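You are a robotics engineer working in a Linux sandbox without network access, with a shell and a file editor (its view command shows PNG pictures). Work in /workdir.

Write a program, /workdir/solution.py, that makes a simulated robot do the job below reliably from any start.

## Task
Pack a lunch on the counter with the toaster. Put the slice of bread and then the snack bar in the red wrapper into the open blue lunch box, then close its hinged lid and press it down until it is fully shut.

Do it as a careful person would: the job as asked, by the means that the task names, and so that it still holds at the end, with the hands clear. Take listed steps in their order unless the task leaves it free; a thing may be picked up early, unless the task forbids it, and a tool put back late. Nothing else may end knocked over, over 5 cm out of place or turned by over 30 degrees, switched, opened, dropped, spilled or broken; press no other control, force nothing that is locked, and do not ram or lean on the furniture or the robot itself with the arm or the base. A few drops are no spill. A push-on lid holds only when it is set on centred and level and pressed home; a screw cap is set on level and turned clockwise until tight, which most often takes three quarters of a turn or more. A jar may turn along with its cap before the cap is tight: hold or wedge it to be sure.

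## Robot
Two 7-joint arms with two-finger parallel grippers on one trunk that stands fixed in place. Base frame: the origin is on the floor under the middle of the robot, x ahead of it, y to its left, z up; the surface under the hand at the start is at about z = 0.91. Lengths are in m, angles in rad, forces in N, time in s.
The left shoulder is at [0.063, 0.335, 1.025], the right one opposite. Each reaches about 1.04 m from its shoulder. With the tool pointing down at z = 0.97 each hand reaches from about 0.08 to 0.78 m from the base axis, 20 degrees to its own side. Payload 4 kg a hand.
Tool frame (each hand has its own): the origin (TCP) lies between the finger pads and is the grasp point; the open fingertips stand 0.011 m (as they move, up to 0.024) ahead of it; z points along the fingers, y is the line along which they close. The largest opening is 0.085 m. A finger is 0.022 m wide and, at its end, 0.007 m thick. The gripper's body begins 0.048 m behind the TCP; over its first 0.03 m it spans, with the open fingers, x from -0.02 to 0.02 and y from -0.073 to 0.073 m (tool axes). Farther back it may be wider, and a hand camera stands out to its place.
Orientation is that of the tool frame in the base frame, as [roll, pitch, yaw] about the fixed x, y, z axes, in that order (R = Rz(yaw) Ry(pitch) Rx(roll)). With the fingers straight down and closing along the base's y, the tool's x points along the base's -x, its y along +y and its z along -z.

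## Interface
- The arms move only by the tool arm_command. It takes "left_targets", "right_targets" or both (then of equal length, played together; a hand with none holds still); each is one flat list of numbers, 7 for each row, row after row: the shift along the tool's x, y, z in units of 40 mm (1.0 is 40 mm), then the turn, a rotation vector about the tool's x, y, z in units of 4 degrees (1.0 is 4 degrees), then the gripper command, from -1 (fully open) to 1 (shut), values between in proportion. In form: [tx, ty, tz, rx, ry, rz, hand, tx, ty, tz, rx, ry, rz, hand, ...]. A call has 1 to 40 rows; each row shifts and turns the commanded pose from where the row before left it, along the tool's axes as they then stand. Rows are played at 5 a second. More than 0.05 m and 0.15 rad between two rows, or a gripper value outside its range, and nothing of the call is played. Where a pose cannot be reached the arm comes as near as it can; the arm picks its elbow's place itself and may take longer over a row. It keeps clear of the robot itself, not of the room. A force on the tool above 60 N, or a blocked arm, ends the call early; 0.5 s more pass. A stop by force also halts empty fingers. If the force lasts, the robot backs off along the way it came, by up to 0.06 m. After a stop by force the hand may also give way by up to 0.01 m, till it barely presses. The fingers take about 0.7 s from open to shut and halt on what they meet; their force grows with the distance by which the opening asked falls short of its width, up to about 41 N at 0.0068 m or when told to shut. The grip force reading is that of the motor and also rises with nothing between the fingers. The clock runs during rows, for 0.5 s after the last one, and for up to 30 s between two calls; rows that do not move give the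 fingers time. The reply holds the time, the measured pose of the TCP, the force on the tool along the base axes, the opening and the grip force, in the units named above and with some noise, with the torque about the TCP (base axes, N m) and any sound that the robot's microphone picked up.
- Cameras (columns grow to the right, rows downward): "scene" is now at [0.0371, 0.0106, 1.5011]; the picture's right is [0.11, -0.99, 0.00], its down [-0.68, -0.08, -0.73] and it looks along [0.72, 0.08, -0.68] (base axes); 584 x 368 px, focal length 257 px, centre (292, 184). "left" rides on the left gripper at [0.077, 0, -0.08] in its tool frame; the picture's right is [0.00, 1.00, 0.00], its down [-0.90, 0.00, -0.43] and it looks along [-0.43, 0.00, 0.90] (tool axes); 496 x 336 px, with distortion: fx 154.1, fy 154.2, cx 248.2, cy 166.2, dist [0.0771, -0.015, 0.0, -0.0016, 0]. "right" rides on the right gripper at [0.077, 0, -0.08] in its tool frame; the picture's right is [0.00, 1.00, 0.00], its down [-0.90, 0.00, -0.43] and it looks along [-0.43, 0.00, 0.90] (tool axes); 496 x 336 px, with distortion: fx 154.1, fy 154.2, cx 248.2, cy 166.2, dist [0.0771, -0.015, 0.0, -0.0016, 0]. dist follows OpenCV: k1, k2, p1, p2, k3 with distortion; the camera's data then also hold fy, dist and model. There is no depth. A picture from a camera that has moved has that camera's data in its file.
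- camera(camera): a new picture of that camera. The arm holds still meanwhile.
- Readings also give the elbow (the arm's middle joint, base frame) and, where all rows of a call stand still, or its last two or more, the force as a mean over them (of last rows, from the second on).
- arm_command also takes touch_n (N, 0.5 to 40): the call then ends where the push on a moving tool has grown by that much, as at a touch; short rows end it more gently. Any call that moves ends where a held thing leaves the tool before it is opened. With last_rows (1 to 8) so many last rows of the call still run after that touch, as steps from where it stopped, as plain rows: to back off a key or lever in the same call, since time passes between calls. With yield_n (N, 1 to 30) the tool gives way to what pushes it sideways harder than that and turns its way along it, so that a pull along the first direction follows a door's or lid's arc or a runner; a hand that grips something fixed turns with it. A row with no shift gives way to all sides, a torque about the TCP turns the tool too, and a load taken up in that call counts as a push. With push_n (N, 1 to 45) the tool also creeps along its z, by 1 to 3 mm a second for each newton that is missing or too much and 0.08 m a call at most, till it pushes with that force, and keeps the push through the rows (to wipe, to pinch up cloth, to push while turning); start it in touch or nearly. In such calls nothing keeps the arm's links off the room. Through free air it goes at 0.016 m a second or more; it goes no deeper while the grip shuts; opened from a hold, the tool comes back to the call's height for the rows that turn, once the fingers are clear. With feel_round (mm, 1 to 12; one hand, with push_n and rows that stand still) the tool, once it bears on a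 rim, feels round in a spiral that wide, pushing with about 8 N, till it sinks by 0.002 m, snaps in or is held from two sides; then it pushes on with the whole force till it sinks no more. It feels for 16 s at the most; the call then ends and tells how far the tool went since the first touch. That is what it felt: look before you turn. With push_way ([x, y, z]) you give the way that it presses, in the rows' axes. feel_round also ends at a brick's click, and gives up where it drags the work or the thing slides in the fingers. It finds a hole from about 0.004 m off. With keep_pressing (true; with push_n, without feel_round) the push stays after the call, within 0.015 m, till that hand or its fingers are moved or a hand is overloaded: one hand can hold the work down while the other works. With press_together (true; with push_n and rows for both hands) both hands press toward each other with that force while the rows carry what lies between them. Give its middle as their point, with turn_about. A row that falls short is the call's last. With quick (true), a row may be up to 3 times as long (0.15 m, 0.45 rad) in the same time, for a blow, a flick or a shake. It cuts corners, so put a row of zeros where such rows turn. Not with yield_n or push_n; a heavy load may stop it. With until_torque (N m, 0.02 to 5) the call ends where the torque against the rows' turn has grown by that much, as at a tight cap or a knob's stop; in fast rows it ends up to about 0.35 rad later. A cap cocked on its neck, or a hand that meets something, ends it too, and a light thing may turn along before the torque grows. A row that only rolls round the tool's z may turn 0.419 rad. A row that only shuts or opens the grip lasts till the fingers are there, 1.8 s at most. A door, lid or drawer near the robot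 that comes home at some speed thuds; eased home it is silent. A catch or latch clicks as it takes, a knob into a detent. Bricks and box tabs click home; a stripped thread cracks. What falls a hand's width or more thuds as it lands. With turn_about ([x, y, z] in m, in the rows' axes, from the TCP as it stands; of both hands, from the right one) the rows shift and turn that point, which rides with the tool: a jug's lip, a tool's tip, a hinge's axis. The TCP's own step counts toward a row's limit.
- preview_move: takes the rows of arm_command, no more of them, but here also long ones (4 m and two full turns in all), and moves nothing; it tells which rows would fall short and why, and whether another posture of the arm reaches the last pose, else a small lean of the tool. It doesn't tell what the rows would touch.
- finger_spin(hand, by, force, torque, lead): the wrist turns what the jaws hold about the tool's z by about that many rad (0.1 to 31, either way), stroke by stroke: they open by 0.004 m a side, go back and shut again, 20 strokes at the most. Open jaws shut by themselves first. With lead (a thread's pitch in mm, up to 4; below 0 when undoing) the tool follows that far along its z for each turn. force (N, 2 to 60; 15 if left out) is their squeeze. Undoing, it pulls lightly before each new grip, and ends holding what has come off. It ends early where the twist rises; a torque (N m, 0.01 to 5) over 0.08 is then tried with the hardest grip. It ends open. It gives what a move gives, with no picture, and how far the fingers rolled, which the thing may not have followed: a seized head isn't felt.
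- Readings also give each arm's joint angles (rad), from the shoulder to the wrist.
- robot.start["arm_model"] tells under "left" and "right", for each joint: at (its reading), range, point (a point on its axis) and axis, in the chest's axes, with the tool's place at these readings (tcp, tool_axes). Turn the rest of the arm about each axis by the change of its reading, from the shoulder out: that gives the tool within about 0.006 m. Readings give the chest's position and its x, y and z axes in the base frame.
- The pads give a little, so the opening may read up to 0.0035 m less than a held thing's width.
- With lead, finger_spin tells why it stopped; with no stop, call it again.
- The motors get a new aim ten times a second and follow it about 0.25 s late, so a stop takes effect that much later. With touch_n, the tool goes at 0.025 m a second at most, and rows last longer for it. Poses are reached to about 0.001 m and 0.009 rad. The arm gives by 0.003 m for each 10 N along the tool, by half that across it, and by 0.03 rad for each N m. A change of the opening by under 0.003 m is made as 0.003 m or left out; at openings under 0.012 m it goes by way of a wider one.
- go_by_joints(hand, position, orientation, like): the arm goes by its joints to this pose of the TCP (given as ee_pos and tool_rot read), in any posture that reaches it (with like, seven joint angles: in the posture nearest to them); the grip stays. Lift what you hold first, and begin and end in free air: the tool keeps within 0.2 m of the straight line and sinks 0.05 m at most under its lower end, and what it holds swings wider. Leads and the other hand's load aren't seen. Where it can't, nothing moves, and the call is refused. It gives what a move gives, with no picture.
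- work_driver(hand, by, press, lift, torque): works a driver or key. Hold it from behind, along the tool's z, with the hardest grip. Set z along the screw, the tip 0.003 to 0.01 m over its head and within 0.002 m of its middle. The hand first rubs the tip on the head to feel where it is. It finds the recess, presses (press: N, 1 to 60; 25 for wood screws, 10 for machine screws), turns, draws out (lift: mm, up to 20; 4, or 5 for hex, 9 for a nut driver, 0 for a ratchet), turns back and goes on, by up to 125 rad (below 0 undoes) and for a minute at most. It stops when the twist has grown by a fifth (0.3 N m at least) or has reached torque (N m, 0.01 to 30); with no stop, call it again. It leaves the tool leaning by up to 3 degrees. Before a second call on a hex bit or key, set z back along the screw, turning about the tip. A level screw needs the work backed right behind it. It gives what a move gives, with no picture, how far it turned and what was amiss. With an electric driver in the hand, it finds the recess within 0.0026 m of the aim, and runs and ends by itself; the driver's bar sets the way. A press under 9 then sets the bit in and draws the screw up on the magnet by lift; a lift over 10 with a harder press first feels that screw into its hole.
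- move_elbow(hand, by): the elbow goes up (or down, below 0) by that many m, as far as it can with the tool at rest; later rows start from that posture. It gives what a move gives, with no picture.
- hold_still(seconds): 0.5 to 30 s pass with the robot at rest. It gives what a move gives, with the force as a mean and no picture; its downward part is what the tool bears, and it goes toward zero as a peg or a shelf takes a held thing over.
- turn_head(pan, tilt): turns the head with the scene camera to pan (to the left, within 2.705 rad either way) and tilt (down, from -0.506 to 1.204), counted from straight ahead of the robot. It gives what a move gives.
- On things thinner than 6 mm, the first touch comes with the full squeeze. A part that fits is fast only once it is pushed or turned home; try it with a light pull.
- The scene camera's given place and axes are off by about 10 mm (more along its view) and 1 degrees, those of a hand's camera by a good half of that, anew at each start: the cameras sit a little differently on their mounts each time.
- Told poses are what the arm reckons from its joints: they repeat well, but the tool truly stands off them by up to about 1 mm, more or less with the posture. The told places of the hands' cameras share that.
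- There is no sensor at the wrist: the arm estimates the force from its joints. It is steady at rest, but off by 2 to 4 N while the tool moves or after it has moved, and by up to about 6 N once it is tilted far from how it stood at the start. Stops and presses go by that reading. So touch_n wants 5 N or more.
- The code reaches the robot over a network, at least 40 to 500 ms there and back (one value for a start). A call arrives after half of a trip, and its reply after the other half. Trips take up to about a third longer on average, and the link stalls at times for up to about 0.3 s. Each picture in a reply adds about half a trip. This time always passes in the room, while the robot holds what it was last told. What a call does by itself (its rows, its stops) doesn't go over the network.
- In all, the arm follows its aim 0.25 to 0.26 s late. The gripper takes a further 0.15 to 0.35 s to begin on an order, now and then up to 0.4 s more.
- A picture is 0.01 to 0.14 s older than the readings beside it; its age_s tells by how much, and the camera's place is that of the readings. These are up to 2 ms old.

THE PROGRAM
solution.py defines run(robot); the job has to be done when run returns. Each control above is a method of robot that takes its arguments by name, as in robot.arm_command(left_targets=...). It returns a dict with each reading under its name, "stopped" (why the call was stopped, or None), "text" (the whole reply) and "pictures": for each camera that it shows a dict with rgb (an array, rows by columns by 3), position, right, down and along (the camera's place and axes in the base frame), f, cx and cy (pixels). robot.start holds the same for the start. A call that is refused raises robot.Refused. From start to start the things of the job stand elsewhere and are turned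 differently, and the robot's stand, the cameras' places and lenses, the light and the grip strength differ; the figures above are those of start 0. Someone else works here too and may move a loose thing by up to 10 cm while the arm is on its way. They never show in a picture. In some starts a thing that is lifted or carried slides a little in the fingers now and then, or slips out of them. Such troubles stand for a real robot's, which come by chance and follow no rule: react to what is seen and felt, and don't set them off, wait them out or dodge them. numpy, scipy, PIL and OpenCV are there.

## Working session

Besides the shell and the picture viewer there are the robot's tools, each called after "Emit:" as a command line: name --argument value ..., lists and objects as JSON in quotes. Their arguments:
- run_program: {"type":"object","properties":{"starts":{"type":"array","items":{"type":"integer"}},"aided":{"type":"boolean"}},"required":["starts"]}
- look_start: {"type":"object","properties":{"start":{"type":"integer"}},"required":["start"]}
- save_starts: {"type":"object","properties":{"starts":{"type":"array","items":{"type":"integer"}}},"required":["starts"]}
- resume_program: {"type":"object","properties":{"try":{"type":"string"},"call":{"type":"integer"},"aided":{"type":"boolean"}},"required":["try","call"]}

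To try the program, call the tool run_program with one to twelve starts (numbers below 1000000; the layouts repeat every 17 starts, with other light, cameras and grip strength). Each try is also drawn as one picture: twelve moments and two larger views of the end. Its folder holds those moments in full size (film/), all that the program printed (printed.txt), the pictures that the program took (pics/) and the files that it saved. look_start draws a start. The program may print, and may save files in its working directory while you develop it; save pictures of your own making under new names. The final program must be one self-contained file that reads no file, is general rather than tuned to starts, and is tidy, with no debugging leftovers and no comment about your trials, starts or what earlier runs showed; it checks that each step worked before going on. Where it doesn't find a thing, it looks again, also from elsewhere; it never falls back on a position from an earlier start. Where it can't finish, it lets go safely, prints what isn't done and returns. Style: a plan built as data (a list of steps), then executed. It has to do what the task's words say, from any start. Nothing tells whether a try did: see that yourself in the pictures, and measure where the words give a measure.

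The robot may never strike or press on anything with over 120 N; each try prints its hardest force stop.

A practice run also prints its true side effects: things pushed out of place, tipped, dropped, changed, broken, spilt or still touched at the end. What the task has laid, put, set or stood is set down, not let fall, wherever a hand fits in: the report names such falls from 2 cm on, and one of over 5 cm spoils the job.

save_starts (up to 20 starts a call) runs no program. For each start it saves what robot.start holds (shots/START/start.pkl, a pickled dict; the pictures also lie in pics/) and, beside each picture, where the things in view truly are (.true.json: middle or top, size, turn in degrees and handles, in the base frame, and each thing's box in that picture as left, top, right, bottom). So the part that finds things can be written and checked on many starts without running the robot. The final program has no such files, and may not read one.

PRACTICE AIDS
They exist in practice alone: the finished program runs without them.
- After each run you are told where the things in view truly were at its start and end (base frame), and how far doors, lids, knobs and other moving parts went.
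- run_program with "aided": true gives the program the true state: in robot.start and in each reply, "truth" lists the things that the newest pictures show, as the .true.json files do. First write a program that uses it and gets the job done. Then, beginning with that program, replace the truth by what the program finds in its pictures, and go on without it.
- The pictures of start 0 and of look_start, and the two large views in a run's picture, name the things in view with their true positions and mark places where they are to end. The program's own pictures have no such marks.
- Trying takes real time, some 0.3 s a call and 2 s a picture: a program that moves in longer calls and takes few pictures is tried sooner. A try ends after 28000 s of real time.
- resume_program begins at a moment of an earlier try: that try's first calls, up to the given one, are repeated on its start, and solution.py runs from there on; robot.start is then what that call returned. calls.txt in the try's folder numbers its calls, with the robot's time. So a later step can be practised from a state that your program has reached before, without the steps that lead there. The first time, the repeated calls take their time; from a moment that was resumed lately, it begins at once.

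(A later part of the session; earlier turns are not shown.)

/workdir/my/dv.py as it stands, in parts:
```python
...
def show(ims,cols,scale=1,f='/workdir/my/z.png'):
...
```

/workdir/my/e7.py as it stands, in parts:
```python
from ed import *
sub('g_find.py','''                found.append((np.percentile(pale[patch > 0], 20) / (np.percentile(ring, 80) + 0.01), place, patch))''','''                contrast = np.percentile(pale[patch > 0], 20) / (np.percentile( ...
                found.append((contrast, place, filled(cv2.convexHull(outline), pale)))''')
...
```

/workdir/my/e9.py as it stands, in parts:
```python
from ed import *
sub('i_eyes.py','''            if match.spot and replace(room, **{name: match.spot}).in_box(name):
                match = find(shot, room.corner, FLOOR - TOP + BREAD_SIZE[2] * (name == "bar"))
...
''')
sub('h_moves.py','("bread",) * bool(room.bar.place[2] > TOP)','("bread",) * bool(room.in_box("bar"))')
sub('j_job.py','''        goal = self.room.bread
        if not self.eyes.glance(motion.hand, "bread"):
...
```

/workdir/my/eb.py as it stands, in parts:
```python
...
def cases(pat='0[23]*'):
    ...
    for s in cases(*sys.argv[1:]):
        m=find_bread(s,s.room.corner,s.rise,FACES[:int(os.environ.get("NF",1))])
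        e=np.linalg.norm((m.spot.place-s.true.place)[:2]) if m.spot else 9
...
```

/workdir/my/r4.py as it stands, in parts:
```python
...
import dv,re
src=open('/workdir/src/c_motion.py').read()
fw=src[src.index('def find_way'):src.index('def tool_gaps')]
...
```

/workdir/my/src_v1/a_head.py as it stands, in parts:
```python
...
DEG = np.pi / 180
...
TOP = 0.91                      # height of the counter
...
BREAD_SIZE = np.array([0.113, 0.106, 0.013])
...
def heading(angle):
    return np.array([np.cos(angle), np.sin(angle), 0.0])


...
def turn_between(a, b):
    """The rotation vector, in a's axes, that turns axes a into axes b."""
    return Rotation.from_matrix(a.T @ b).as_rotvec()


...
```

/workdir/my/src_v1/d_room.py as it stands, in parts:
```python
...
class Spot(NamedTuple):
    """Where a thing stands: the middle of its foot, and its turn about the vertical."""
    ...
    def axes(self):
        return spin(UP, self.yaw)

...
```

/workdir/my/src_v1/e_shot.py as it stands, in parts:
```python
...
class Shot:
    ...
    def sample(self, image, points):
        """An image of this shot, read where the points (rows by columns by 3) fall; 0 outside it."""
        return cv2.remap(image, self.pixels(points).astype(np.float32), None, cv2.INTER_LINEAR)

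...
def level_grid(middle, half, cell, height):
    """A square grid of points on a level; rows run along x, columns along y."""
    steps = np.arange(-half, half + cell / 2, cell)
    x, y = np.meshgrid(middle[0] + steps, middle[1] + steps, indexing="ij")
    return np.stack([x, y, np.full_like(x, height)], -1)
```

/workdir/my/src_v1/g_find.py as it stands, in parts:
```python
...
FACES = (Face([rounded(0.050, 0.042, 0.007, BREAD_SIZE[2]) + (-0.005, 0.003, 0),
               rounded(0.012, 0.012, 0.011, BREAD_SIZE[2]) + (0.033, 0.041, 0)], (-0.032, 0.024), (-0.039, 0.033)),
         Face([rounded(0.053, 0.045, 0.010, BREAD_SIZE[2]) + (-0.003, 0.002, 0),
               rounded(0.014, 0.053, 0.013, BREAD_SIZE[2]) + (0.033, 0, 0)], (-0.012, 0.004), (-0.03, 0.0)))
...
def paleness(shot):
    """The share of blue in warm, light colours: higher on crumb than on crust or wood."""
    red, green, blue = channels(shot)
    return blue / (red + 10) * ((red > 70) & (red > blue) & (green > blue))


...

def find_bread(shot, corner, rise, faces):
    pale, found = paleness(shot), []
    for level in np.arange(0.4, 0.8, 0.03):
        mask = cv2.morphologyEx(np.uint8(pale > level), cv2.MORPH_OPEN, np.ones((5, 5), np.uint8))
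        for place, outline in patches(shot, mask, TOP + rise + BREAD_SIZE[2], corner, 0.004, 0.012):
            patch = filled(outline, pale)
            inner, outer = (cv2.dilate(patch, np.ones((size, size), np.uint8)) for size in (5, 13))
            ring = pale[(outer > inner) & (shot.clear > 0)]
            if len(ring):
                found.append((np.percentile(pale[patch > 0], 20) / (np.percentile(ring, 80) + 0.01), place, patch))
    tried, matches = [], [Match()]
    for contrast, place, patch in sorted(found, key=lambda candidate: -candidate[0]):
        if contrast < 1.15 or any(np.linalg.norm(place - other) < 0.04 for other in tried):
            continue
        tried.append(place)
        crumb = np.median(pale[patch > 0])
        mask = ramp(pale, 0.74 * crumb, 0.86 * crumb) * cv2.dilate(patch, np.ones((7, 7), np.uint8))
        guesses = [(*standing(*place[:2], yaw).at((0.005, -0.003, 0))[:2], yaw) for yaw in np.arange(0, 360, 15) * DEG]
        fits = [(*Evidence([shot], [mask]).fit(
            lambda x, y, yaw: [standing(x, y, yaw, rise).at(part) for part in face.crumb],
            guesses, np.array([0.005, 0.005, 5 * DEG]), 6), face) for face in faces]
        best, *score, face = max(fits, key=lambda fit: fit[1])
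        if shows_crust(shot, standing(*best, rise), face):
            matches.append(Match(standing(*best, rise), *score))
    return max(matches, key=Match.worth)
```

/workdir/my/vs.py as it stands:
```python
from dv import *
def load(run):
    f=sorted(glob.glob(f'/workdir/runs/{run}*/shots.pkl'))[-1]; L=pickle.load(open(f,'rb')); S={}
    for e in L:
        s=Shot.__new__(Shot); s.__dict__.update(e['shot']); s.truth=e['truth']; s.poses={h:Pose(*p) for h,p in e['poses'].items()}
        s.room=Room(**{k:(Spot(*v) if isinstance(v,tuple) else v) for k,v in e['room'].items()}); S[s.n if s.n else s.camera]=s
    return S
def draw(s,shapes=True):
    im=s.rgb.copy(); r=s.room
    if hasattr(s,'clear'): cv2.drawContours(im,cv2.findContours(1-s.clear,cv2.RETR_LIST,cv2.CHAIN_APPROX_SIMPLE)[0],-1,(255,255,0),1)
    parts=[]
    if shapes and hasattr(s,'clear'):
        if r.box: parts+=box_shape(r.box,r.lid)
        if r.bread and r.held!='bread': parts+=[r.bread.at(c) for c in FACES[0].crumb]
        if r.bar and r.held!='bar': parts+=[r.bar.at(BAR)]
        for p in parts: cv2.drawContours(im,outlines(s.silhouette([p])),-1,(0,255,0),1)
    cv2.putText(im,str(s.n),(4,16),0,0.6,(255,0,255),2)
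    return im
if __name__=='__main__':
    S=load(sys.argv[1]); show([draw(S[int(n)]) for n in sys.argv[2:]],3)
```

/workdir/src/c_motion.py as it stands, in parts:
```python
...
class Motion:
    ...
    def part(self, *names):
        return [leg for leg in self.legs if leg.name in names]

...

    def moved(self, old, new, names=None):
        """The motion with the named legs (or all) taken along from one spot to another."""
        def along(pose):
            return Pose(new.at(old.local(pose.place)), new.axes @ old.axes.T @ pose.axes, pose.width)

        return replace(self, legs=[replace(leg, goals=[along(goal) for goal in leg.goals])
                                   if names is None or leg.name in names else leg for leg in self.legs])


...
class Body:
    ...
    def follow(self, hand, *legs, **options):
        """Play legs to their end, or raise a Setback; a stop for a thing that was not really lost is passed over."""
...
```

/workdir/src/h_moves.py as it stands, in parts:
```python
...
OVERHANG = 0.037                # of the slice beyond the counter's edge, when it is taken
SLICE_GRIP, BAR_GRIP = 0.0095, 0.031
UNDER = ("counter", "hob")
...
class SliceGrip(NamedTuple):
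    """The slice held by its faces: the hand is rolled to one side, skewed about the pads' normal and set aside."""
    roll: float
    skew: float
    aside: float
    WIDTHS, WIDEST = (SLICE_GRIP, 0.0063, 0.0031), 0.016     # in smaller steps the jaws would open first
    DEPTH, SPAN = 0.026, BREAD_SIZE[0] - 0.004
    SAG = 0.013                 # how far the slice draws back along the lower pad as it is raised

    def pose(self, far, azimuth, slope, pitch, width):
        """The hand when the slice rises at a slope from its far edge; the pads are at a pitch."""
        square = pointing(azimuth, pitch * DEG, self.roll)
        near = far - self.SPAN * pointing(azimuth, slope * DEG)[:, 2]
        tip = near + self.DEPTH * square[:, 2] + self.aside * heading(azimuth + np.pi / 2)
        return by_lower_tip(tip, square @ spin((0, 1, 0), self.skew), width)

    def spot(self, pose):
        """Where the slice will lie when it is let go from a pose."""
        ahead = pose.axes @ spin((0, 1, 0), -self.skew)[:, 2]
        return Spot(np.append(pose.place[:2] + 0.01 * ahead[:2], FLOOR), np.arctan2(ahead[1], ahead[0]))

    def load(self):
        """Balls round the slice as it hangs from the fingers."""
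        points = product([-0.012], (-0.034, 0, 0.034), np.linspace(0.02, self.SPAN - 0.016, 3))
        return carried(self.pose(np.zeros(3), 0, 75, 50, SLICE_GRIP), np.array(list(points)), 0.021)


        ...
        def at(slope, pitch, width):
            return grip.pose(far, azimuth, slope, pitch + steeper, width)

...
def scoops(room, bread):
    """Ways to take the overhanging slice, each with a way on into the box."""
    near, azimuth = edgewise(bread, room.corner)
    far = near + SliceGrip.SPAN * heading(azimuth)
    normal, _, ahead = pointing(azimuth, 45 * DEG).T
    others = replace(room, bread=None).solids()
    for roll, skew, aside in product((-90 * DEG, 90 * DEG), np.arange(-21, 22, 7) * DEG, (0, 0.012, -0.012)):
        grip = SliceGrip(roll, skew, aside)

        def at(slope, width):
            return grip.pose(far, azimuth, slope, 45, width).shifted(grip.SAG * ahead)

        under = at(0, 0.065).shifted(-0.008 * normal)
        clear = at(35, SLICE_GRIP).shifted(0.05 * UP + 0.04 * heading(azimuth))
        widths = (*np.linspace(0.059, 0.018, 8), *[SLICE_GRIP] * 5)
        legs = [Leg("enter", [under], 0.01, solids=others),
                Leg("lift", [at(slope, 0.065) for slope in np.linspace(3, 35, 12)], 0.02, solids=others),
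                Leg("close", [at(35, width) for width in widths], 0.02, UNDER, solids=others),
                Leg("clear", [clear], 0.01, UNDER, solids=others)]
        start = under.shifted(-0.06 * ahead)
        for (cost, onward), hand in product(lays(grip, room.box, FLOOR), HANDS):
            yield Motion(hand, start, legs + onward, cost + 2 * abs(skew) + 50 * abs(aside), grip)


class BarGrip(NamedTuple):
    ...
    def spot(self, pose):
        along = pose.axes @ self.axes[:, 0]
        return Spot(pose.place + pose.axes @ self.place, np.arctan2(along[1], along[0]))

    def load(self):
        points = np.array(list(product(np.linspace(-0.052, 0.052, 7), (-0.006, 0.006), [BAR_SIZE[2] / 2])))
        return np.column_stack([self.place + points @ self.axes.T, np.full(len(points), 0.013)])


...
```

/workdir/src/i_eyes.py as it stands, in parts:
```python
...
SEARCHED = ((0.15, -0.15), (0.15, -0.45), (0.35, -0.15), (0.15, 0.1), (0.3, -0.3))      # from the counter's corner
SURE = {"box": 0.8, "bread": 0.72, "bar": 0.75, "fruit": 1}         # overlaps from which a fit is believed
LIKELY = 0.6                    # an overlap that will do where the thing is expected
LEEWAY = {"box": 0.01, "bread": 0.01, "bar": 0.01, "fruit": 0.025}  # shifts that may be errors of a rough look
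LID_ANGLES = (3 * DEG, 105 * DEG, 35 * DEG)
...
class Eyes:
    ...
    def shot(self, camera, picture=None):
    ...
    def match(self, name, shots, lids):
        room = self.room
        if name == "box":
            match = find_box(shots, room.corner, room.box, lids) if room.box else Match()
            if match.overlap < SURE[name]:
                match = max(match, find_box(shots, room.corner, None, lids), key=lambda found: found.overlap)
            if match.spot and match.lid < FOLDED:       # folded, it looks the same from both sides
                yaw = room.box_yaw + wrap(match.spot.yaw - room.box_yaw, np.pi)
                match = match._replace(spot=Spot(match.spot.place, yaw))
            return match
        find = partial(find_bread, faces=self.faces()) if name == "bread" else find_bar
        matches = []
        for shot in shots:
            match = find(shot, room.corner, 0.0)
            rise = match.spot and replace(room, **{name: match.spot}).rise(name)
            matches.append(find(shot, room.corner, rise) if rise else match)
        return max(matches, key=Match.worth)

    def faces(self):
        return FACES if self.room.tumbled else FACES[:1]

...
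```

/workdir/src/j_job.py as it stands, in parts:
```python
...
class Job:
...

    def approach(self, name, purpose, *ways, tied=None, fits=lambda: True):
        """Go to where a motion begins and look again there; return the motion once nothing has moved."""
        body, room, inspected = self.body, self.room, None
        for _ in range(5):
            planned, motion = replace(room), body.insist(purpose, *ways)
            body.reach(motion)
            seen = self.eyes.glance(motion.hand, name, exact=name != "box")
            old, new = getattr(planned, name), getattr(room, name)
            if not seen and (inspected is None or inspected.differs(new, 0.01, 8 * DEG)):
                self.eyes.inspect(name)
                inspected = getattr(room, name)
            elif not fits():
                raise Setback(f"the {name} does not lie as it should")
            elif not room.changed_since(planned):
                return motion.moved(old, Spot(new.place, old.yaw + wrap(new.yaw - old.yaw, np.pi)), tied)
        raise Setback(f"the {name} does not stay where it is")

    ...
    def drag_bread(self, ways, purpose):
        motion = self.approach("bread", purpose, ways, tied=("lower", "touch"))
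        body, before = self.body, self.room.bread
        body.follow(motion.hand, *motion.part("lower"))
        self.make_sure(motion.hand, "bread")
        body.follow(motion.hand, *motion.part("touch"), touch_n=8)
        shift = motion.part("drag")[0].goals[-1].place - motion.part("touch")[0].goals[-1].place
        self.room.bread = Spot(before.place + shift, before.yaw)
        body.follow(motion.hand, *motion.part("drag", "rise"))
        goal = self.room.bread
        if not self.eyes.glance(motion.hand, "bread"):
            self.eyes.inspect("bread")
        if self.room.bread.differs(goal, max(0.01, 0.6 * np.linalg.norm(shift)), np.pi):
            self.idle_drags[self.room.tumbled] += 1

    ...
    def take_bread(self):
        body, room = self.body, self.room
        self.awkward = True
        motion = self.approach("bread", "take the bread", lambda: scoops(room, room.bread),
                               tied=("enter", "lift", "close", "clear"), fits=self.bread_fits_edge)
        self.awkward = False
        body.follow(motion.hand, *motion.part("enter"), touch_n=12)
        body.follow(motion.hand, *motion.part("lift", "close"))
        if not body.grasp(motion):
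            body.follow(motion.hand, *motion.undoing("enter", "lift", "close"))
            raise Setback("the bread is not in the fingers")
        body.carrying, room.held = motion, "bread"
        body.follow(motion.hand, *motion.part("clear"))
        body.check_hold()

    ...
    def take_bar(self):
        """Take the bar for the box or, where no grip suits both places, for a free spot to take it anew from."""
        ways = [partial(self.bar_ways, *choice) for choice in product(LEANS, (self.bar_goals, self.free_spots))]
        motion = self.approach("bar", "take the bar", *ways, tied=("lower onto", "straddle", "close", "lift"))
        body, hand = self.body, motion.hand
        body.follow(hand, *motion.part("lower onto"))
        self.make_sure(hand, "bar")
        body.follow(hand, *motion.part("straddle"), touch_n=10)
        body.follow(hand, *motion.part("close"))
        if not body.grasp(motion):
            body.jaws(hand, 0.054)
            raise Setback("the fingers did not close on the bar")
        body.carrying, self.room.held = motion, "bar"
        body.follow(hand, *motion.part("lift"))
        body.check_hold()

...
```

```bash
cd /workdir/my && cat > r7.py <<'E'
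from eb import *
rows=[]; G=level_grid((-0.005,0.003),0.07,0.002,BREAD_SIZE[2])
for s in cases(sys.argv[1]):
    if s.vis<0.45: continue
    m=find_bread(s,s.room.corner,s.rise,FACES[:1])
    if m.overlap<0.72 or m.in_view<0.45: continue
    P=m.spot.at(G); flip=Spot(m.spot.at((-0.01,0.006,0)),m.spot.yaw+np.pi)
    e=[np.linalg.norm((x.place-s.true.place)[:2])*1000 for x in (m.spot,flip)]
    rows.append(dict(run=s.run,n=s.n,cam=s.camera,box=bool(s.rise),o=m.overlap,v=m.in_view,e=e,pale=s.sample(paleness(s),P),clear=s.sample(s.clear,P),h=s.place[2]-TOP))
pickle.dump(rows,open(sys.argv[2],'wb'))
E
(timeout 560 python3 r7.py '03[0-2]*' a2.pkl & timeout 560 python3 r7.py '0[34][07]_start2*' b2.pkl; wait); cat > r8.py <<'E'
from dv import *
R=pickle.load(open('a2.pkl','rb'))+pickle.load(open('b2.pkl','rb'))
for r in R:
    p=np.where(r['clear']>0,r['pale'],np.nan); p=p/np.nanmedian(p[20:51,23:48]); r['wrong']=r['e'][1]<r['e'][0]-3 and r['e'][0]>8
    r['p']=p[::-1,::-1] if r['wrong'] else p
A=np.array([r['p'] for r in R]); M=np.nanmedian(A,0); D=A-A[:,::-1,::-1]
frac=np.nansum(D>0,0)/np.isfinite(D).sum(0)
if __name__=='__main__':
    show([np.uint8(np.clip(M*200,0,255)),np.uint8(np.clip(128+np.nanmedian(D,0)*600,0,255)),np.uint8(frac*255)],3,5)
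    print('y',np.round(np.arange(-70,71,2)+3)[37:62:2]); 
    for i in range(10,61,5): print('x',-75+2*i,np.round(np.nanmedian(D,0)[i,37:62:2],2),np.round(frac[i,49:57:2],2))
E
python3 r8.py 2>&1 | grep -v Warn
```

```text
y [ 7 11 15 19 23 27 31 35 39 43 47 51 55]
x -55 [ 0.05  0.03  0.03  0.03  0.04  0.05  0.05  0.02 -0.05 -0.31 -0.22 -0.13 -0.08] [0.65 0.6  0.36 0.17]
x -45 [ 0.03  0.03  0.04  0.04  0.03  0.03  0.02 -0.   -0.04 -0.05 -0.07 -0.19  0.01] [0.54 0.5  0.41 0.28]
x -35 [ 0.01  0.01  0.02  0.02  0.02  0.02 -0.   -0.02 -0.04 -0.07 -0.05 -0.1   0.1 ] [0.5  0.46 0.34 0.21]
x -25 [ 0.01  0.01  0.01  0.01  0.02  0.01  0.01  0.01 -0.03 -0.05 -0.03 -0.09  0.08] [0.58 0.55 0.33 0.21]
x -15 [ 0.    0.   -0.   -0.01 -0.01 -0.01  0.01  0.02 -0.01 -0.03 -0.02 -0.03  0.12] [0.57 0.65 0.41 0.26]
x -5 [-0.   -0.   -0.   -0.   -0.01 -0.02  0.    0.01 -0.02 -0.04 -0.02 -0.02  0.12] [0.52 0.64 0.31 0.22]
x 5 [-0.01 -0.01 -0.01 -0.01 -0.02 -0.01  0.    0.01 -0.03 -0.04 -0.02 -0.03  0.06] [0.53 0.53 0.29 0.24]
x 15 [-0.01 -0.01 -0.02 -0.01 -0.01 -0.03 -0.02 -0.01 -0.02  0.05  0.06 -0.07  0.  ] [0.35 0.37 0.4  0.75]
x 25 [-0.01 -0.01 -0.01 -0.01 -0.01 -0.01 -0.01 -0.01  0.02  0.14  0.29  0.26  0.04] [0.41 0.46 0.58 0.95]
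x 35 [-0.02 -0.01 -0.01 -0.01 -0.01 -0.01 -0.    0.    0.03  0.16  0.31  0.42  0.17] [0.47 0.51 0.62 0.93]
x 45 [-0.04 -0.04 -0.03 -0.03 -0.03 -0.03 -0.04 -0.04  0.    0.07  0.2   0.19  0.  ] [0.35 0.35 0.51 0.76]
```

View /workdir/my/z.png

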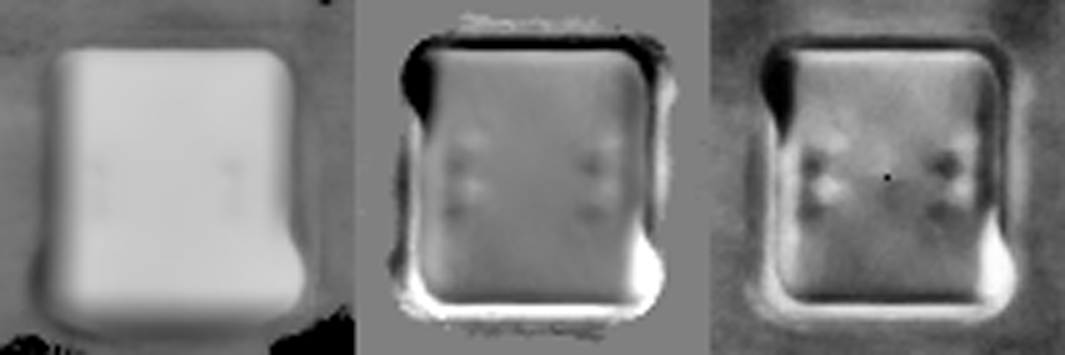

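```bash
cd /workdir/my && cat > r9.py <<'E'
from r8 import *
import warnings; warnings.simplefilter('ignore')
old={(r[0],r[1]):r[6][1] for r in pickle.load(open('a.pkl','rb'))+pickle.load(open('b.pkl','rb'))}
def cue(p,i,o):
    d=lambda q: np.nanmedian(np.clip(q[35-i,22:49]-q[35-o,22:49],0,0.4))
    return d(p)-d(p[::-1,::-1])
for i,o in ((23,27),(24,26),(23,26),(24,27),(22,28)):
    c=np.array([cue(r['p'],i,o) for r in R]); out=[]
    for name,sel in (('scene',lambda r:r['cam']=='scene'),('mid',lambda r:r['cam']!='scene' and r['h']>0.14),('low',lambda r:r['h']<0.14)):
        k=np.array([sel(r) for r in R]); x=c[k]; out.append(f"{name} n{np.isfinite(x).sum()}/{len(x)} {np.round(np.nanpercentile(x,[0,5,20,50]),2)}")
    print(i,o,*out); print('    wrong:',[(r['run'][-3:],r['n'],round(float(x),2)) for r,x in zip(R,c) if r['wrong']])
E
python3 r9.py 2>&1 | grep -v Warn
```

```text
23 27 scene n72/75 [-0.2  -0.17  0.02  0.11] mid n132/135 [-0.31  0.    0.07  0.1 ] low n96/96 [-0.32 -0.26 -0.05  0.1 ]
    wrong: [('t13', 55, nan), ('t16', 86, 0.0), ('145', 109, 0.14), ('225', 50, 0.2), ('225', 79, 0.29), ('225', 97, nan), ('225', 102, 0.28), ('225', 123, 0.27), ('225', 145, 0.25), ('225', 168, 0.25)]
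24 26 scene n72/75 [-0.12 -0.1  -0.01  0.08] mid n132/135 [-0.16  0.03  0.21  0.24] low n96/96 [-0.17 -0.13  0.    0.24]
    wrong: [('t13', 55, nan), ('t16', 86, 0.0), ('145', 109, 0.06), ('225', 50, 0.3), ('225', 79, 0.35), ('225', 97, nan), ('225', 102, 0.34), ('225', 123, 0.33), ('225', 145, 0.33), ('225', 168, 0.33)]
23 26 scene n72/75 [-0.19 -0.15 -0.05  0.07] mid n132/135 [-0.23 -0.    0.13  0.18] low n96/96 [-0.25 -0.21 -0.    0.18]
    wrong: [('t13', 55, nan), ('t16', 86, 0.03), ('145', 109, 0.05), ('225', 50, 0.28), ('225', 79, 0.35), ('225', 97, nan), ('225', 102, 0.33), ('225', 123, 0.33), ('225', 145, 0.31), ('225', 168, 0.32)]
24 27 scene n72/75 [-0.14 -0.12  0.03  0.15] mid n132/135 [-0.24  0.07  0.14  0.16] low n96/96 [-0.24 -0.18 -0.01  0.16]
    wrong: [('t13', 55, nan), ('t16', 86, 0.0), ('145', 109, 0.14), ('225', 50, 0.22), ('225', 79, 0.3), ('225', 97, nan), ('225', 102, 0.29), ('225', 123, 0.28), ('225', 145, 0.27), ('225', 168, 0.26)]
22 28 scene n71/75 [-0.24 -0.15 -0.02  0.  ] mid n131/135 [-0.23 -0.08  0.    0.  ] low n96/96 [-0.4  -0.27 -0.07  0.  ]
    wrong: [('t13', 55, nan), ('t16', 86, 0.0), ('145', 109, 0.0), ('225', 50, 0.12), ('225', 79, 0.23), ('225', 97, nan), ('225', 102, 0.21), ('225', 123, 0.19), ('225', 145, 0.17), ('225', 168, 0.18)]
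```

```bash
cd /workdir && python3 - <<'E'
def sub(f,a,b):
    p=f if '/' in f else 'src/'+f; s=open(p).read(); assert s.count(a)==1,(f,a,s.count(a)); open(p,'w').write(s.replace(a,b))
sub('g_find.py','''def find_bread(shot, corner, rise, faces):
    pale, found = paleness(shot), []
''','''def find_bread(shot, corner, rise, faces, known):
    pale, found, yaws = paleness(shot), [], np.arange(0, 360, 15) * DEG
    if known and shot.place[2] < TOP + 0.15:        # from so low, its two ends cannot be told apart
        yaws = yaws[np.cos(yaws - known.yaw) > 0]
''')
sub('g_find.py',"yaw) for yaw in np.arange(0, 360, 15) * DEG]","yaw) for yaw in yaws]")
sub('i_eyes.py','partial(find_bread, faces=self.faces())','partial(find_bread, faces=self.faces(), known=room.bread)')
sub('j_job.py','''        shift = motion.part("drag")[0].goals[-1].place - motion.part("touch")[0].goals[-1].place
        self.room.bread = Spot(before.place + shift, before.yaw)
        body.follow(motion.hand, *motion.part("drag", "rise"))
        goal = self.room.bread
''','''        first, last = (leg.goals[-1] for leg in motion.part("touch", "drag"))
        shift, turn = last.place - first.place, first.axes[2] @ turn_between(first.axes, last.axes)
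        goal = self.room.bread = Spot(before.place + shift, before.yaw + turn)
        body.follow(motion.hand, *motion.part("drag", "rise"))
''')
sub('h_moves.py','''    aside: float
''','''    aside: float
    turn: float                 # from the way the fingers point to the slice's domed end
''')
sub('h_moves.py','FLOOR), np.arctan2(ahead[1], ahead[0]))','FLOOR), np.arctan2(ahead[1], ahead[0]) + self.turn)')
sub('h_moves.py','SliceGrip(roll, skew, aside)','SliceGrip(roll, skew, aside, bread.yaw - azimuth)')
sub('my/eb.py','FACES[:int(os.environ.get("NF",1))])','FACES[:int(os.environ.get("NF",1))],s.room.bread)')
E
my/build.sh dev; cd my; python3 eb.py '040*'; ./tv.sh '040_start22[346]' | grep -v truth | cut -c1-150 | head -120
```

```text
1943 solution.py
040_start215 144 ('hand', 'vis', 'box', 'none') o0.00 v0.00 e9000
040_start215 147 ('hand', 'vis', 'box', 'none') o0.00 v0.00 e9000
040_start222 94 ('hand', 'vis', 'box', 'none') o0.00 v0.00 e9000
040_start222 97 ('hand', 'vis', 'box', 'none') o0.00 v0.00 e9000
040_start222 109 ('hand', 'vis', 'box', 'none') o0.00 v0.00 e9000
040_start222 115 ('hand', 'vis', 'box', 'none') o0.00 v0.00 e9000
040_start223 60 ('hand', 'vis', '', 'off') o0.80 v0.75 e8
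040_start223 63 ('hand', 'vis', '', 'none') o0.72 v0.88 e7
040_start223 124 ('hand', 'vis', 'box', 'none') o0.00 v0.00 e9000
040_start224 132 ('hand', 'vis', 'box', 'none') o0.00 v0.00 e9000
040_start225 39 ('hand', 'vis', '', 'none') o0.00 v0.00 e9000
040_start225 59 ('hand', 'vis', '', 'none') o0.00 v0.00 e9000
040_start225 97 ('scene', 'vis', '', 'off') o0.83 v0.50 e15
040_start226 116 ('hand', 'vis', 'box', 'none') o0.00 v0.00 e9000
040_start226 119 ('hand', 'vis', 'box', 'none') o0.00 v0.00 e9000
040_start226 131 ('hand', 'vis', 'box', 'none') o0.00 v0.00 e9000
040_start229 53 ('hand', 'vis', '', 'none') o0.61 v0.58 e11
040_start229 125 ('hand', 'vis', 'box', 'none') o0.00 v0.00 e9000
('hand', 'hid', 'box', 'none') 26
('hand', 'vis', '', 'good') 59
('hand', 'vis', '', 'none') 4
('hand', 'vis', '', 'off') 1
('hand', 'vis', 'box', 'good') 7
('hand', 'vis', 'box', 'none') 12
('scene', 'hid', '', 'none') 20
('scene', 'hid', 'box', 'none') 12
('scene', 'vis', '', 'good') 12
('scene', 'vis', '', 'none') 17
('scene', 'vis', '', 'off') 1
('scene', 'vis', 'box', 'good') 4
('scene', 'vis', 'box', 'none') 14
== /workdir/runs/040_start223/trace.txt
#0 t0 look over the counter
#34 t70 slide the bread to the counter's edge
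  plan slide the bread to the edge: l c0.3 az108 p90 [0.42  0.149 1.012]  75s
#48 t132 take the bread
  plan take the bread: r c7.3 az23 p43 [0.282 0.138 0.954] [-1.57  0.24  0.  ] 9s
    see bread [60] o0.80 v0.75 err(-8,-0 yaw-176)
  plan take the bread: r c4.7 az14 p45 [0.274 0.127 0.955] [-1.57  0.12 -0.01] 9s
    see bar [63, 64] o0.73 v0.50 err(-31,-0,-54d)
    see bread [63] o0.72 v0.88 err(-7,-0 yaw-175)
      close #67 slice [-42  -8  18] [ 59 -24  27] [-40  37  97] [ 49  27 109] w 0.006 3.7 g0.0056/3.3 g0.0056/2.7 g0.0052/2.8 g0.0052/2.6
      clear #72 slice [-40  -9  16] [ 60 -30  28] [-48 -24 100] [ 40 -24 119] w 0.0052 2.6 g0.0052/2.6 g0.0052/2.5 g0.0052/1.8 g0.0052/2.8
#76 t206 lay the bread in the box
    see box [77, 78] o0.95 v0.50 err(7,-4,0d)
      carry #79 slice [-41  -7  17] [ 61 -30  30] [ 63 -23  41] [-51 -30  97] w 0.0052 2.6
      lower #82 slice [-41  -7  16] [ 59 -10  27] [51 34 79] [-46  37  89] w 0.0052 2.7
#93 t241 take the snack bar
  plan take the bar: r c3.3 az-73 p60 [0.37  0.018 1.014]  18s
      lift #113 bar off [-1.  0. -1.] 0 g0.0336/17.6 g0.0336/18.6 g0.0336/17.7 g0.0336/17.8
#117 t307 set the snack bar in the box
      carry #120 bar off [-1. -1.  0.] 0
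      lower #123 bar off [-1. -1. -0.] 1
#135 t344 fold the lid down
  plan push the lid over: r c0.2 az-1 p45 [0.539 0.156 1.115]  0s
#151 t368 press the lid shut
  plan press the lid: r c1.1 az0 p55 [ 0.646 -0.009  1.08 ]  0s
  #157 {'push_n': 14} [ 0.6929 -0.0105  1.014 ] [ 0.3 -0.3 13.7]
  #158 t383 arm_command stop=None ['heard: click']
  #158 {'push_n': 26} [ 0.694  -0.0111  1.0099] [-2.7 -2.4 26.7]
  #159 t386 arm_command stop=stopped in row 5 (right hand): the held thing left the tool []
  #160 back_off r [ 0.694 -0.011  1.01 ] [-0.022 -0.001  0.066]
#160 t388 take the hands away
== /workdir/runs/040_start224/trace.txt
#0 t0 look over the counter
#34 t65 slide the bread to the counter's edge
  plan slide the bread to the edge: r c0.8 az180 p90 [0.385 0.102 1.012]  32s
    see box [55, 56] o0.82 v0.25 err(13,0,-6d)
#56 t137 take the bread
  plan take the bread: r c3.4 az-10 p45 [0.227 0.099 0.955] [1.57 0.12 0.  ] 14s
      close #70 slice [-41   8   2] [46 10 17] [-57 -30  93] [ 41 -30 100] w 0.0068 2.9 g0.0068/2.3 g0.0068/1.8 g0.0065/1.6 g0.0065/1.9
      clear #75 slice [-44  11   6] [47  9 15] [-64  25  88] [ 44  26 103] w 0.0065 2.2 g0.0065/1.9 g0.0065/2.1 g0.0065/2.1 g0.0065/2.0
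#79 t193 lay the bread in the box
    see bar [80, 81] o0.88 v0.17 err(8,25,0d)
      carry #82 slice [-43  11   7] [47  5 15] [-62  40  84] [46 42 97] w 0.0065 1.6
      lower #85 slice [-40   9   2] [48  7 14] [-63 -25  84] [ 45 -24  98] w 0.0065 1.9
#98 t229 take the snack bar
  plan take the bar: l c4.1 az-108 p90 [ 0.318 -0.034  1.017]  37s
      lift #120 bar off [ 0.  0. -0.] 0 g0.0334/18.9 g0.0334/19.0 g0.0334/19.6 g0.0334/18.6
#124 t303 set the snack bar in the box
      carry #128 bar off [-0. -1. -0.] 1
      lower #131 bar off [ 0.  0. -1.] 1
#140 t328 fold the lid down
  plan push the lid over: l c0.4 az30 p45 [0.395 0.071 1.115]  0s
#160 t361 press the lid shut
  plan press the lid: l c1.1 az-90 p66 [0.622 0.063 1.094]  1s
  #170 {'push_n': 14} [0.6233 0.0298 1.0129] [ 0.3  1.2 13.9]
  #171 t386 arm_command stop=None ['heard: click']
  #171 {'push_n': 26} [0.6238 0.0297 1.0094] [-0.2  0.7 26.2]
  #172 t388 arm_command stop=stopped in row 5 (left hand): the held thing left the tool []
  #173 back_off l [0.624 0.03  1.009] [-0.001  0.014  0.069]
#173 t390 take the hands away
== /workdir/runs/040_start226/trace.txt
#0 t0 look over the counter
#32 t63 slide the bread to the counter's edge
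  plan slide the bread to the edge: r c1.0 az122 p90 [0.519 0.114 1.012]  25s
    see box [55, 56] o0.93 v0.32 err(29,21,8d)
#56 t143 take the bread
  plan take the bread: l c4.7 az18 p43 [0.331 0.04  0.954] [-1.57  0.24  0.  ] 10s
    see bar [70, 71] o0.95 v0.58 err(-14,2,1d)
      close #74 slice [-38  -6  -2] [ 46 -14  18] [-62  28  86] [ 30  27 107] w 0.0063 3.5 g0.0063/2.9 g0.0063/2.7 g0.0063/2.3 g0.0063/2.5
      clear #79 slice [-38  -6  -4] [ 47 -16  21] [-69 -25  78] [ 37 -29 104] w 0.0059 2.5 g0.0059/2.3 g0.0059/2.2 g0.0059/2.4 g0.0059/2.4
#83 t208 lay the bread in the box
    see bar [84, 85] o0.00 v0.00
      carry #87 slice [-38  -7  -4] [ 49 -13  21] [-68 -38  72] [ 36 -45  99] w 0.0059 2.4
      lower #90 slice [-37  -9  -3] [ 48 -10  17] [-68  22  75] [ 38  20 102] w 0.0059 1.7
#103 t246 take the snack bar
  plan take the bar: l c3.2 az-10 p60 [ 0.522 -0.013  1.014]  8s
  #110 REFUSED go_by_joints it found no way there; nothing moved [ 1.31  1.03  1.91  1.43 -1.66  1.09  0.53] [ 1.65  1.25  2.51  1.44 -1.72  1.61  0.2
      lift #126 bar off [ 1. -0.  1.] 1 g0.0337/18.8 g0.0337/19.0 g0.0337/18.6 g0.0337/19.0
#130 t297 set the snack bar in the box
      carry #134 bar off [ 1. -1. -0.] 0
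      lower #137 bar off [ 0. -0. -1.] 0
#145 t321 fold the lid down
  plan push the lid over: l c0.3 az-47 p45 [0.575 0.075 1.115]  0s
#162 t346 press the lid shut
  plan press the lid: l c2.0 az0 p55 [0.747 0.055 1.083]  0s
      lower #168 slice [ 68 125  35] [-29 118  39] [74 42 88] [-29  46  91] w 0.0026 0.0
  #169 {'push_n': 14} [0.793  0.0551 1.0068] [-3.2  1.6 14.2]
  #170 t363 arm_command stop=None ['heard: click']
  #170 {'push_n': 26} [0.7943 0.055  1.0036] [-5.2  3.1 26.1]
  #171 back_off l [0.794 0.055 1.004] [0.001 0.001 0.041]
#171 t365 take the hands away
```

```bash
cd /workdir/my && cat > r10.py <<'E'
from eb import *
rows=[]; ims=[]
for s in cases('0[34]*'):
    if s.camera=='scene' or s.rise or not s.room.bread or s.vis<0.3: continue
    m=find_bread(s,s.room.corner,s.rise,FACES[:1],s.room.bread)
    if m.overlap<0.6: continue
    e=(m.spot.place-s.true.place)[:2]*1000; k=(s.room.bread.place-s.true.place)[:2]*1000
    rows.append((s.place[2]-TOP,m.overlap,m.in_view,*e,*k))
    if m.overlap<0.86 and s.place[2]-TOP<0.105: print(s.run,s.n,np.round(rows[-1],2)); ims.append(draw(s))
R=np.array(rows)
for h0,h1 in ((0,0.105),(0.105,0.15),(0.15,1)):
  for o0,o1 in ((0.6,0.72),(0.72,0.82),(0.82,0.87),(0.87,0.91),(0.91,1)):
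    x=R[(R[:,0]>h0)&(R[:,0]<=h1)&(R[:,1]>o0)&(R[:,1]<=o1)]
    if len(x): print(h1,o1,len(x),'ex',np.round(np.percentile(x[:,3],[0,50,100])),'ey',np.round(np.percentile(x[:,4],[0,50,100])),'known ex',np.round(np.percentile(x[:,5],[5,50,95])))
show(ims[-6:],3)
E
python3 r10.py
```

```text
030_start13 62 [ 0.1   0.76  1.   -4.5   1.88 -3.22  0.63]
030_start14 62 [ 0.1   0.76  0.91 -3.6   0.62  0.29  0.05]
031_start119 57 [ 0.09  0.77  1.   -5.55 -0.7  -0.51  0.05]
031_start120 61 [ 0.1   0.74  0.9  -3.03 -0.49  0.31 -0.18]
031_start121 65 [ 0.1   0.81  1.   -6.56  1.06 -2.23  0.6 ]
031_start125 60 [ 0.1   0.79  0.81 -6.58  1.33  0.59  0.87]
031_start125 63 [ 0.1   0.77  0.75 -6.52  0.98 -6.58  1.33]
032_start143 57 [ 0.1   0.77  1.   -5.42 -0.06  0.57  1.52]
032_start150 52 [ 0.09  0.83  1.   -6.5   0.23  0.23  0.4 ]
033_start0 57 [ 0.1   0.81  1.   -4.25  1.03  2.37  2.39]
033_start0 162 [  0.1    0.86   1.     0.73  -0.49 -16.6    0.37]
034_start2 66 [ 0.09  0.85  1.   -6.58  0.83 -1.37  0.33]
034_start6 61 [ 0.1   0.67  1.   -4.17 -1.17 -0.2  -0.04]
034_start6 63 [ 0.1   0.66  1.   -4.2  -1.25 -0.2  -0.04]
035_start4 157 [ 0.09  0.69  1.   -4.25 -1.76 -1.51  1.83]
035_start4 160 [ 0.09  0.69  1.   -3.79 -1.84 -3.78  1.82]
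035_start8 65 [  0.09   0.69   0.7   24.87 112.26  -3.22  -1.73]
035_start8 129 [ 0.09  0.86  0.5  -2.56 -0.83 -0.72 -1.33]
035_start8 143 [ 0.09  0.79  0.56 -1.61 -1.73 -0.8  -1.33]
035_start8 156 [  0.1    0.72   0.5   26.67 175.44  -3.74   0.87]
037_start201 64 [ 0.09  0.74  1.   -6.41 -1.41 -0.28 -1.06]
037_start201 68 [ 0.1   0.75  1.   -7.47 -0.71 -0.28 -1.06]
037_start201 71 [ 0.1   0.73  0.92 -6.6  -2.46 -7.62 -0.31]
037_start202 79 [ 0.09  0.86  1.   -5.77 -3.2   0.72  1.1 ]
040_start215 52 [ 0.1   0.78  1.   -4.31  0.61  0.51  1.3 ]
040_start222 60 [ 0.1   0.77  0.98 -4.89 -0.13  1.32  0.28]
0.105 0.72 5 ex [-4. -4. 25.] ey [ -2.  -1. 112.] known ex [-4. -2. -0.]
0.105 0.82 16 ex [-7. -5. 27.] ey [ -2.   0. 175.] known ex [-7. -0.  2.]
0.105 0.87 10 ex [-7. -5.  1.] ey [-3. -1.  1.] known ex [-17.  -0.   1.]
0.105 0.91 12 ex [-6. -4. -1.] ey [-2. -0.  2.] known ex [-4. -2.  1.]
0.105 1 24 ex [-6. -3.  1.] ey [-3.  0.  2.] known ex [-4. -1.  2.]
0.15 0.72 4 ex [-7. -1.  1.] ey [-0.  2.  3.] known ex [-7. -0.  0.]
0.15 0.82 9 ex [-16.  -4.   1.] ey [-2. -0.  4.] known ex [-2.  1.  2.]
0.15 0.87 4 ex [-156.   -2.    0.] ey [-1.  0. 52.] known ex [1. 1. 1.]
0.15 0.91 4 ex [-6. -5. -1.] ey [-2. -1.  2.] known ex [-4. -0.  0.]
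0.15 1 54 ex [-6. -1. 20.] ey [ -2.  -0. 109.] known ex [-3.  0.  2.]
1 0.72 10 ex [-9.  0.  8.] ey [-8. -0. 10.] known ex [-8.  2.  7.]
1 0.82 12 ex [-12.  -2.   9.] ey [-8. -0.  4.] known ex [-126.   -3.    6.]
1 0.87 10 ex [-5. -0.  4.] ey [-1.  2.  3.] known ex [-157.   -1.    3.]
1 0.91 16 ex [-13.  -3.   1.] ey [-1.  1.  1.] known ex [-79.  -2.   1.]
1 1 121 ex [-4.  0.  2.] ey [-2.  0.  3.] known ex [-9. -0.  2.]
```

View /workdir/my/z.png

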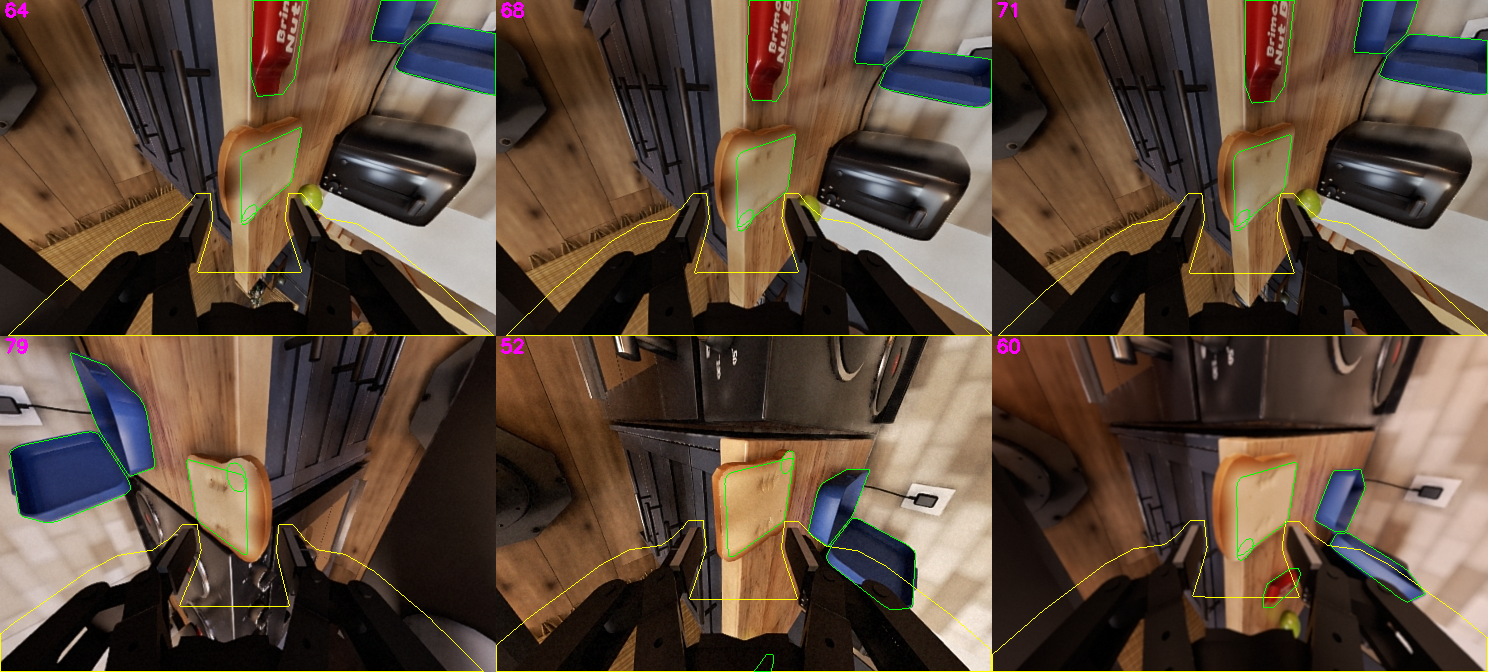

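```bash
cd /workdir && python3 - <<'E'
def sub(f,a,b):
    p=f if '/' in f else 'src/'+f; s=open(p).read(); assert s.count(a)==1,(f,a,s.count(a)); open(p,'w').write(s.replace(a,b))
sub('j_job.py','*ways, tied=None, fits','*ways, exact=False, tied=None, fits')
sub('j_job.py','name, exact=name != "box")','name, exact)')
sub('j_job.py','purpose, ways, tied=("lower", "touch"))','purpose, ways, exact=True, tied=("lower", "touch"))')
sub('j_job.py','''*ways, tied=("lower onto", "straddle", "close", "lift"))''','''*ways, exact=True,
                               tied=("lower onto", "straddle", "close", "lift"))''')
sub('j_job.py','''lambda: scoops(room, room.bread),
                               tied=("enter", "lift", "close", "clear"), fits''','''lambda: scoops(room, room.bread), fits''')
sub('j_job.py','*ways, exact=False, tied=None, fits','*ways, tied=(), fits')
sub('j_job.py','name, exact)','name, exact=bool(tied))')
sub('j_job.py','ways, exact=True, tied','ways, tied')
sub('j_job.py','''*ways, exact=True,
                               tied''','*ways, tied')
sub('j_job.py','''        """Go to where a motion begins and look again there; return the motion once nothing has moved."""
''','''        """Go to where a motion begins and look again there; return the motion once nothing has moved.

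        The legs that are tied to the thing follow the small corrections of that look.
        """
''')
sub('c_motion.py','def moved(self, old, new, names=None):','def moved(self, old, new, names):')
sub('c_motion.py','named legs (or all) taken','named legs taken')
sub('c_motion.py','if names is None or leg.name in names','if leg.name in names')
sub('i_eyes.py','''LEEWAY = {"box": 0.01, "bread": 0.01, "bar": 0.01, "fruit": 0.025}  # shifts''','''LEEWAY = {"box": 0.01, "bread": 0.012, "bar": 0.01, "fruit": 0.025}     # shifts''')
sub('i_eyes.py','''"fruit": 1}         # overlaps''','''"fruit": 1}             # overlaps''')
sub('h_moves.py','far = near + SliceGrip.SPAN * heading(azimuth)','far = near + (SliceGrip.SPAN - DROOP) * heading(azimuth)')
sub('h_moves.py','''SLICE_GRIP, BAR_GRIP =''','''DROOP = 0.003                   # by which the fingers stay further back, since the overhang droops
SLICE_GRIP, BAR_GRIP =''')
E
my/build.sh dev; awk 'length>120' src/*.py; sed -n '/def approach/,/does not stay/p' src/j_job.py
```

```text
1946 solution.py
    def approach(self, name, purpose, *ways, tied=(), fits=lambda: True):
        """Go to where a motion begins and look again there; return the motion once nothing has moved.

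        The legs that are tied to the thing follow the small corrections of that look.
        """
        body, room, inspected = self.body, self.room, None
        for _ in range(5):
            planned, motion = replace(room), body.insist(purpose, *ways)
            body.reach(motion)
            seen = self.eyes.glance(motion.hand, name, exact=bool(tied))
            old, new = getattr(planned, name), getattr(room, name)
            if not seen and (inspected is None or inspected.differs(new, 0.01, 8 * DEG)):
                self.eyes.inspect(name)
                inspected = getattr(room, name)
            elif not fits():
                raise Setback(f"the {name} does not lie as it should")
            elif not room.changed_since(planned):
                return motion.moved(old, Spot(new.place, old.yaw + wrap(new.yaw - old.yaw, np.pi)), tied)
        raise Setback(f"the {name} does not stay where it is")
```

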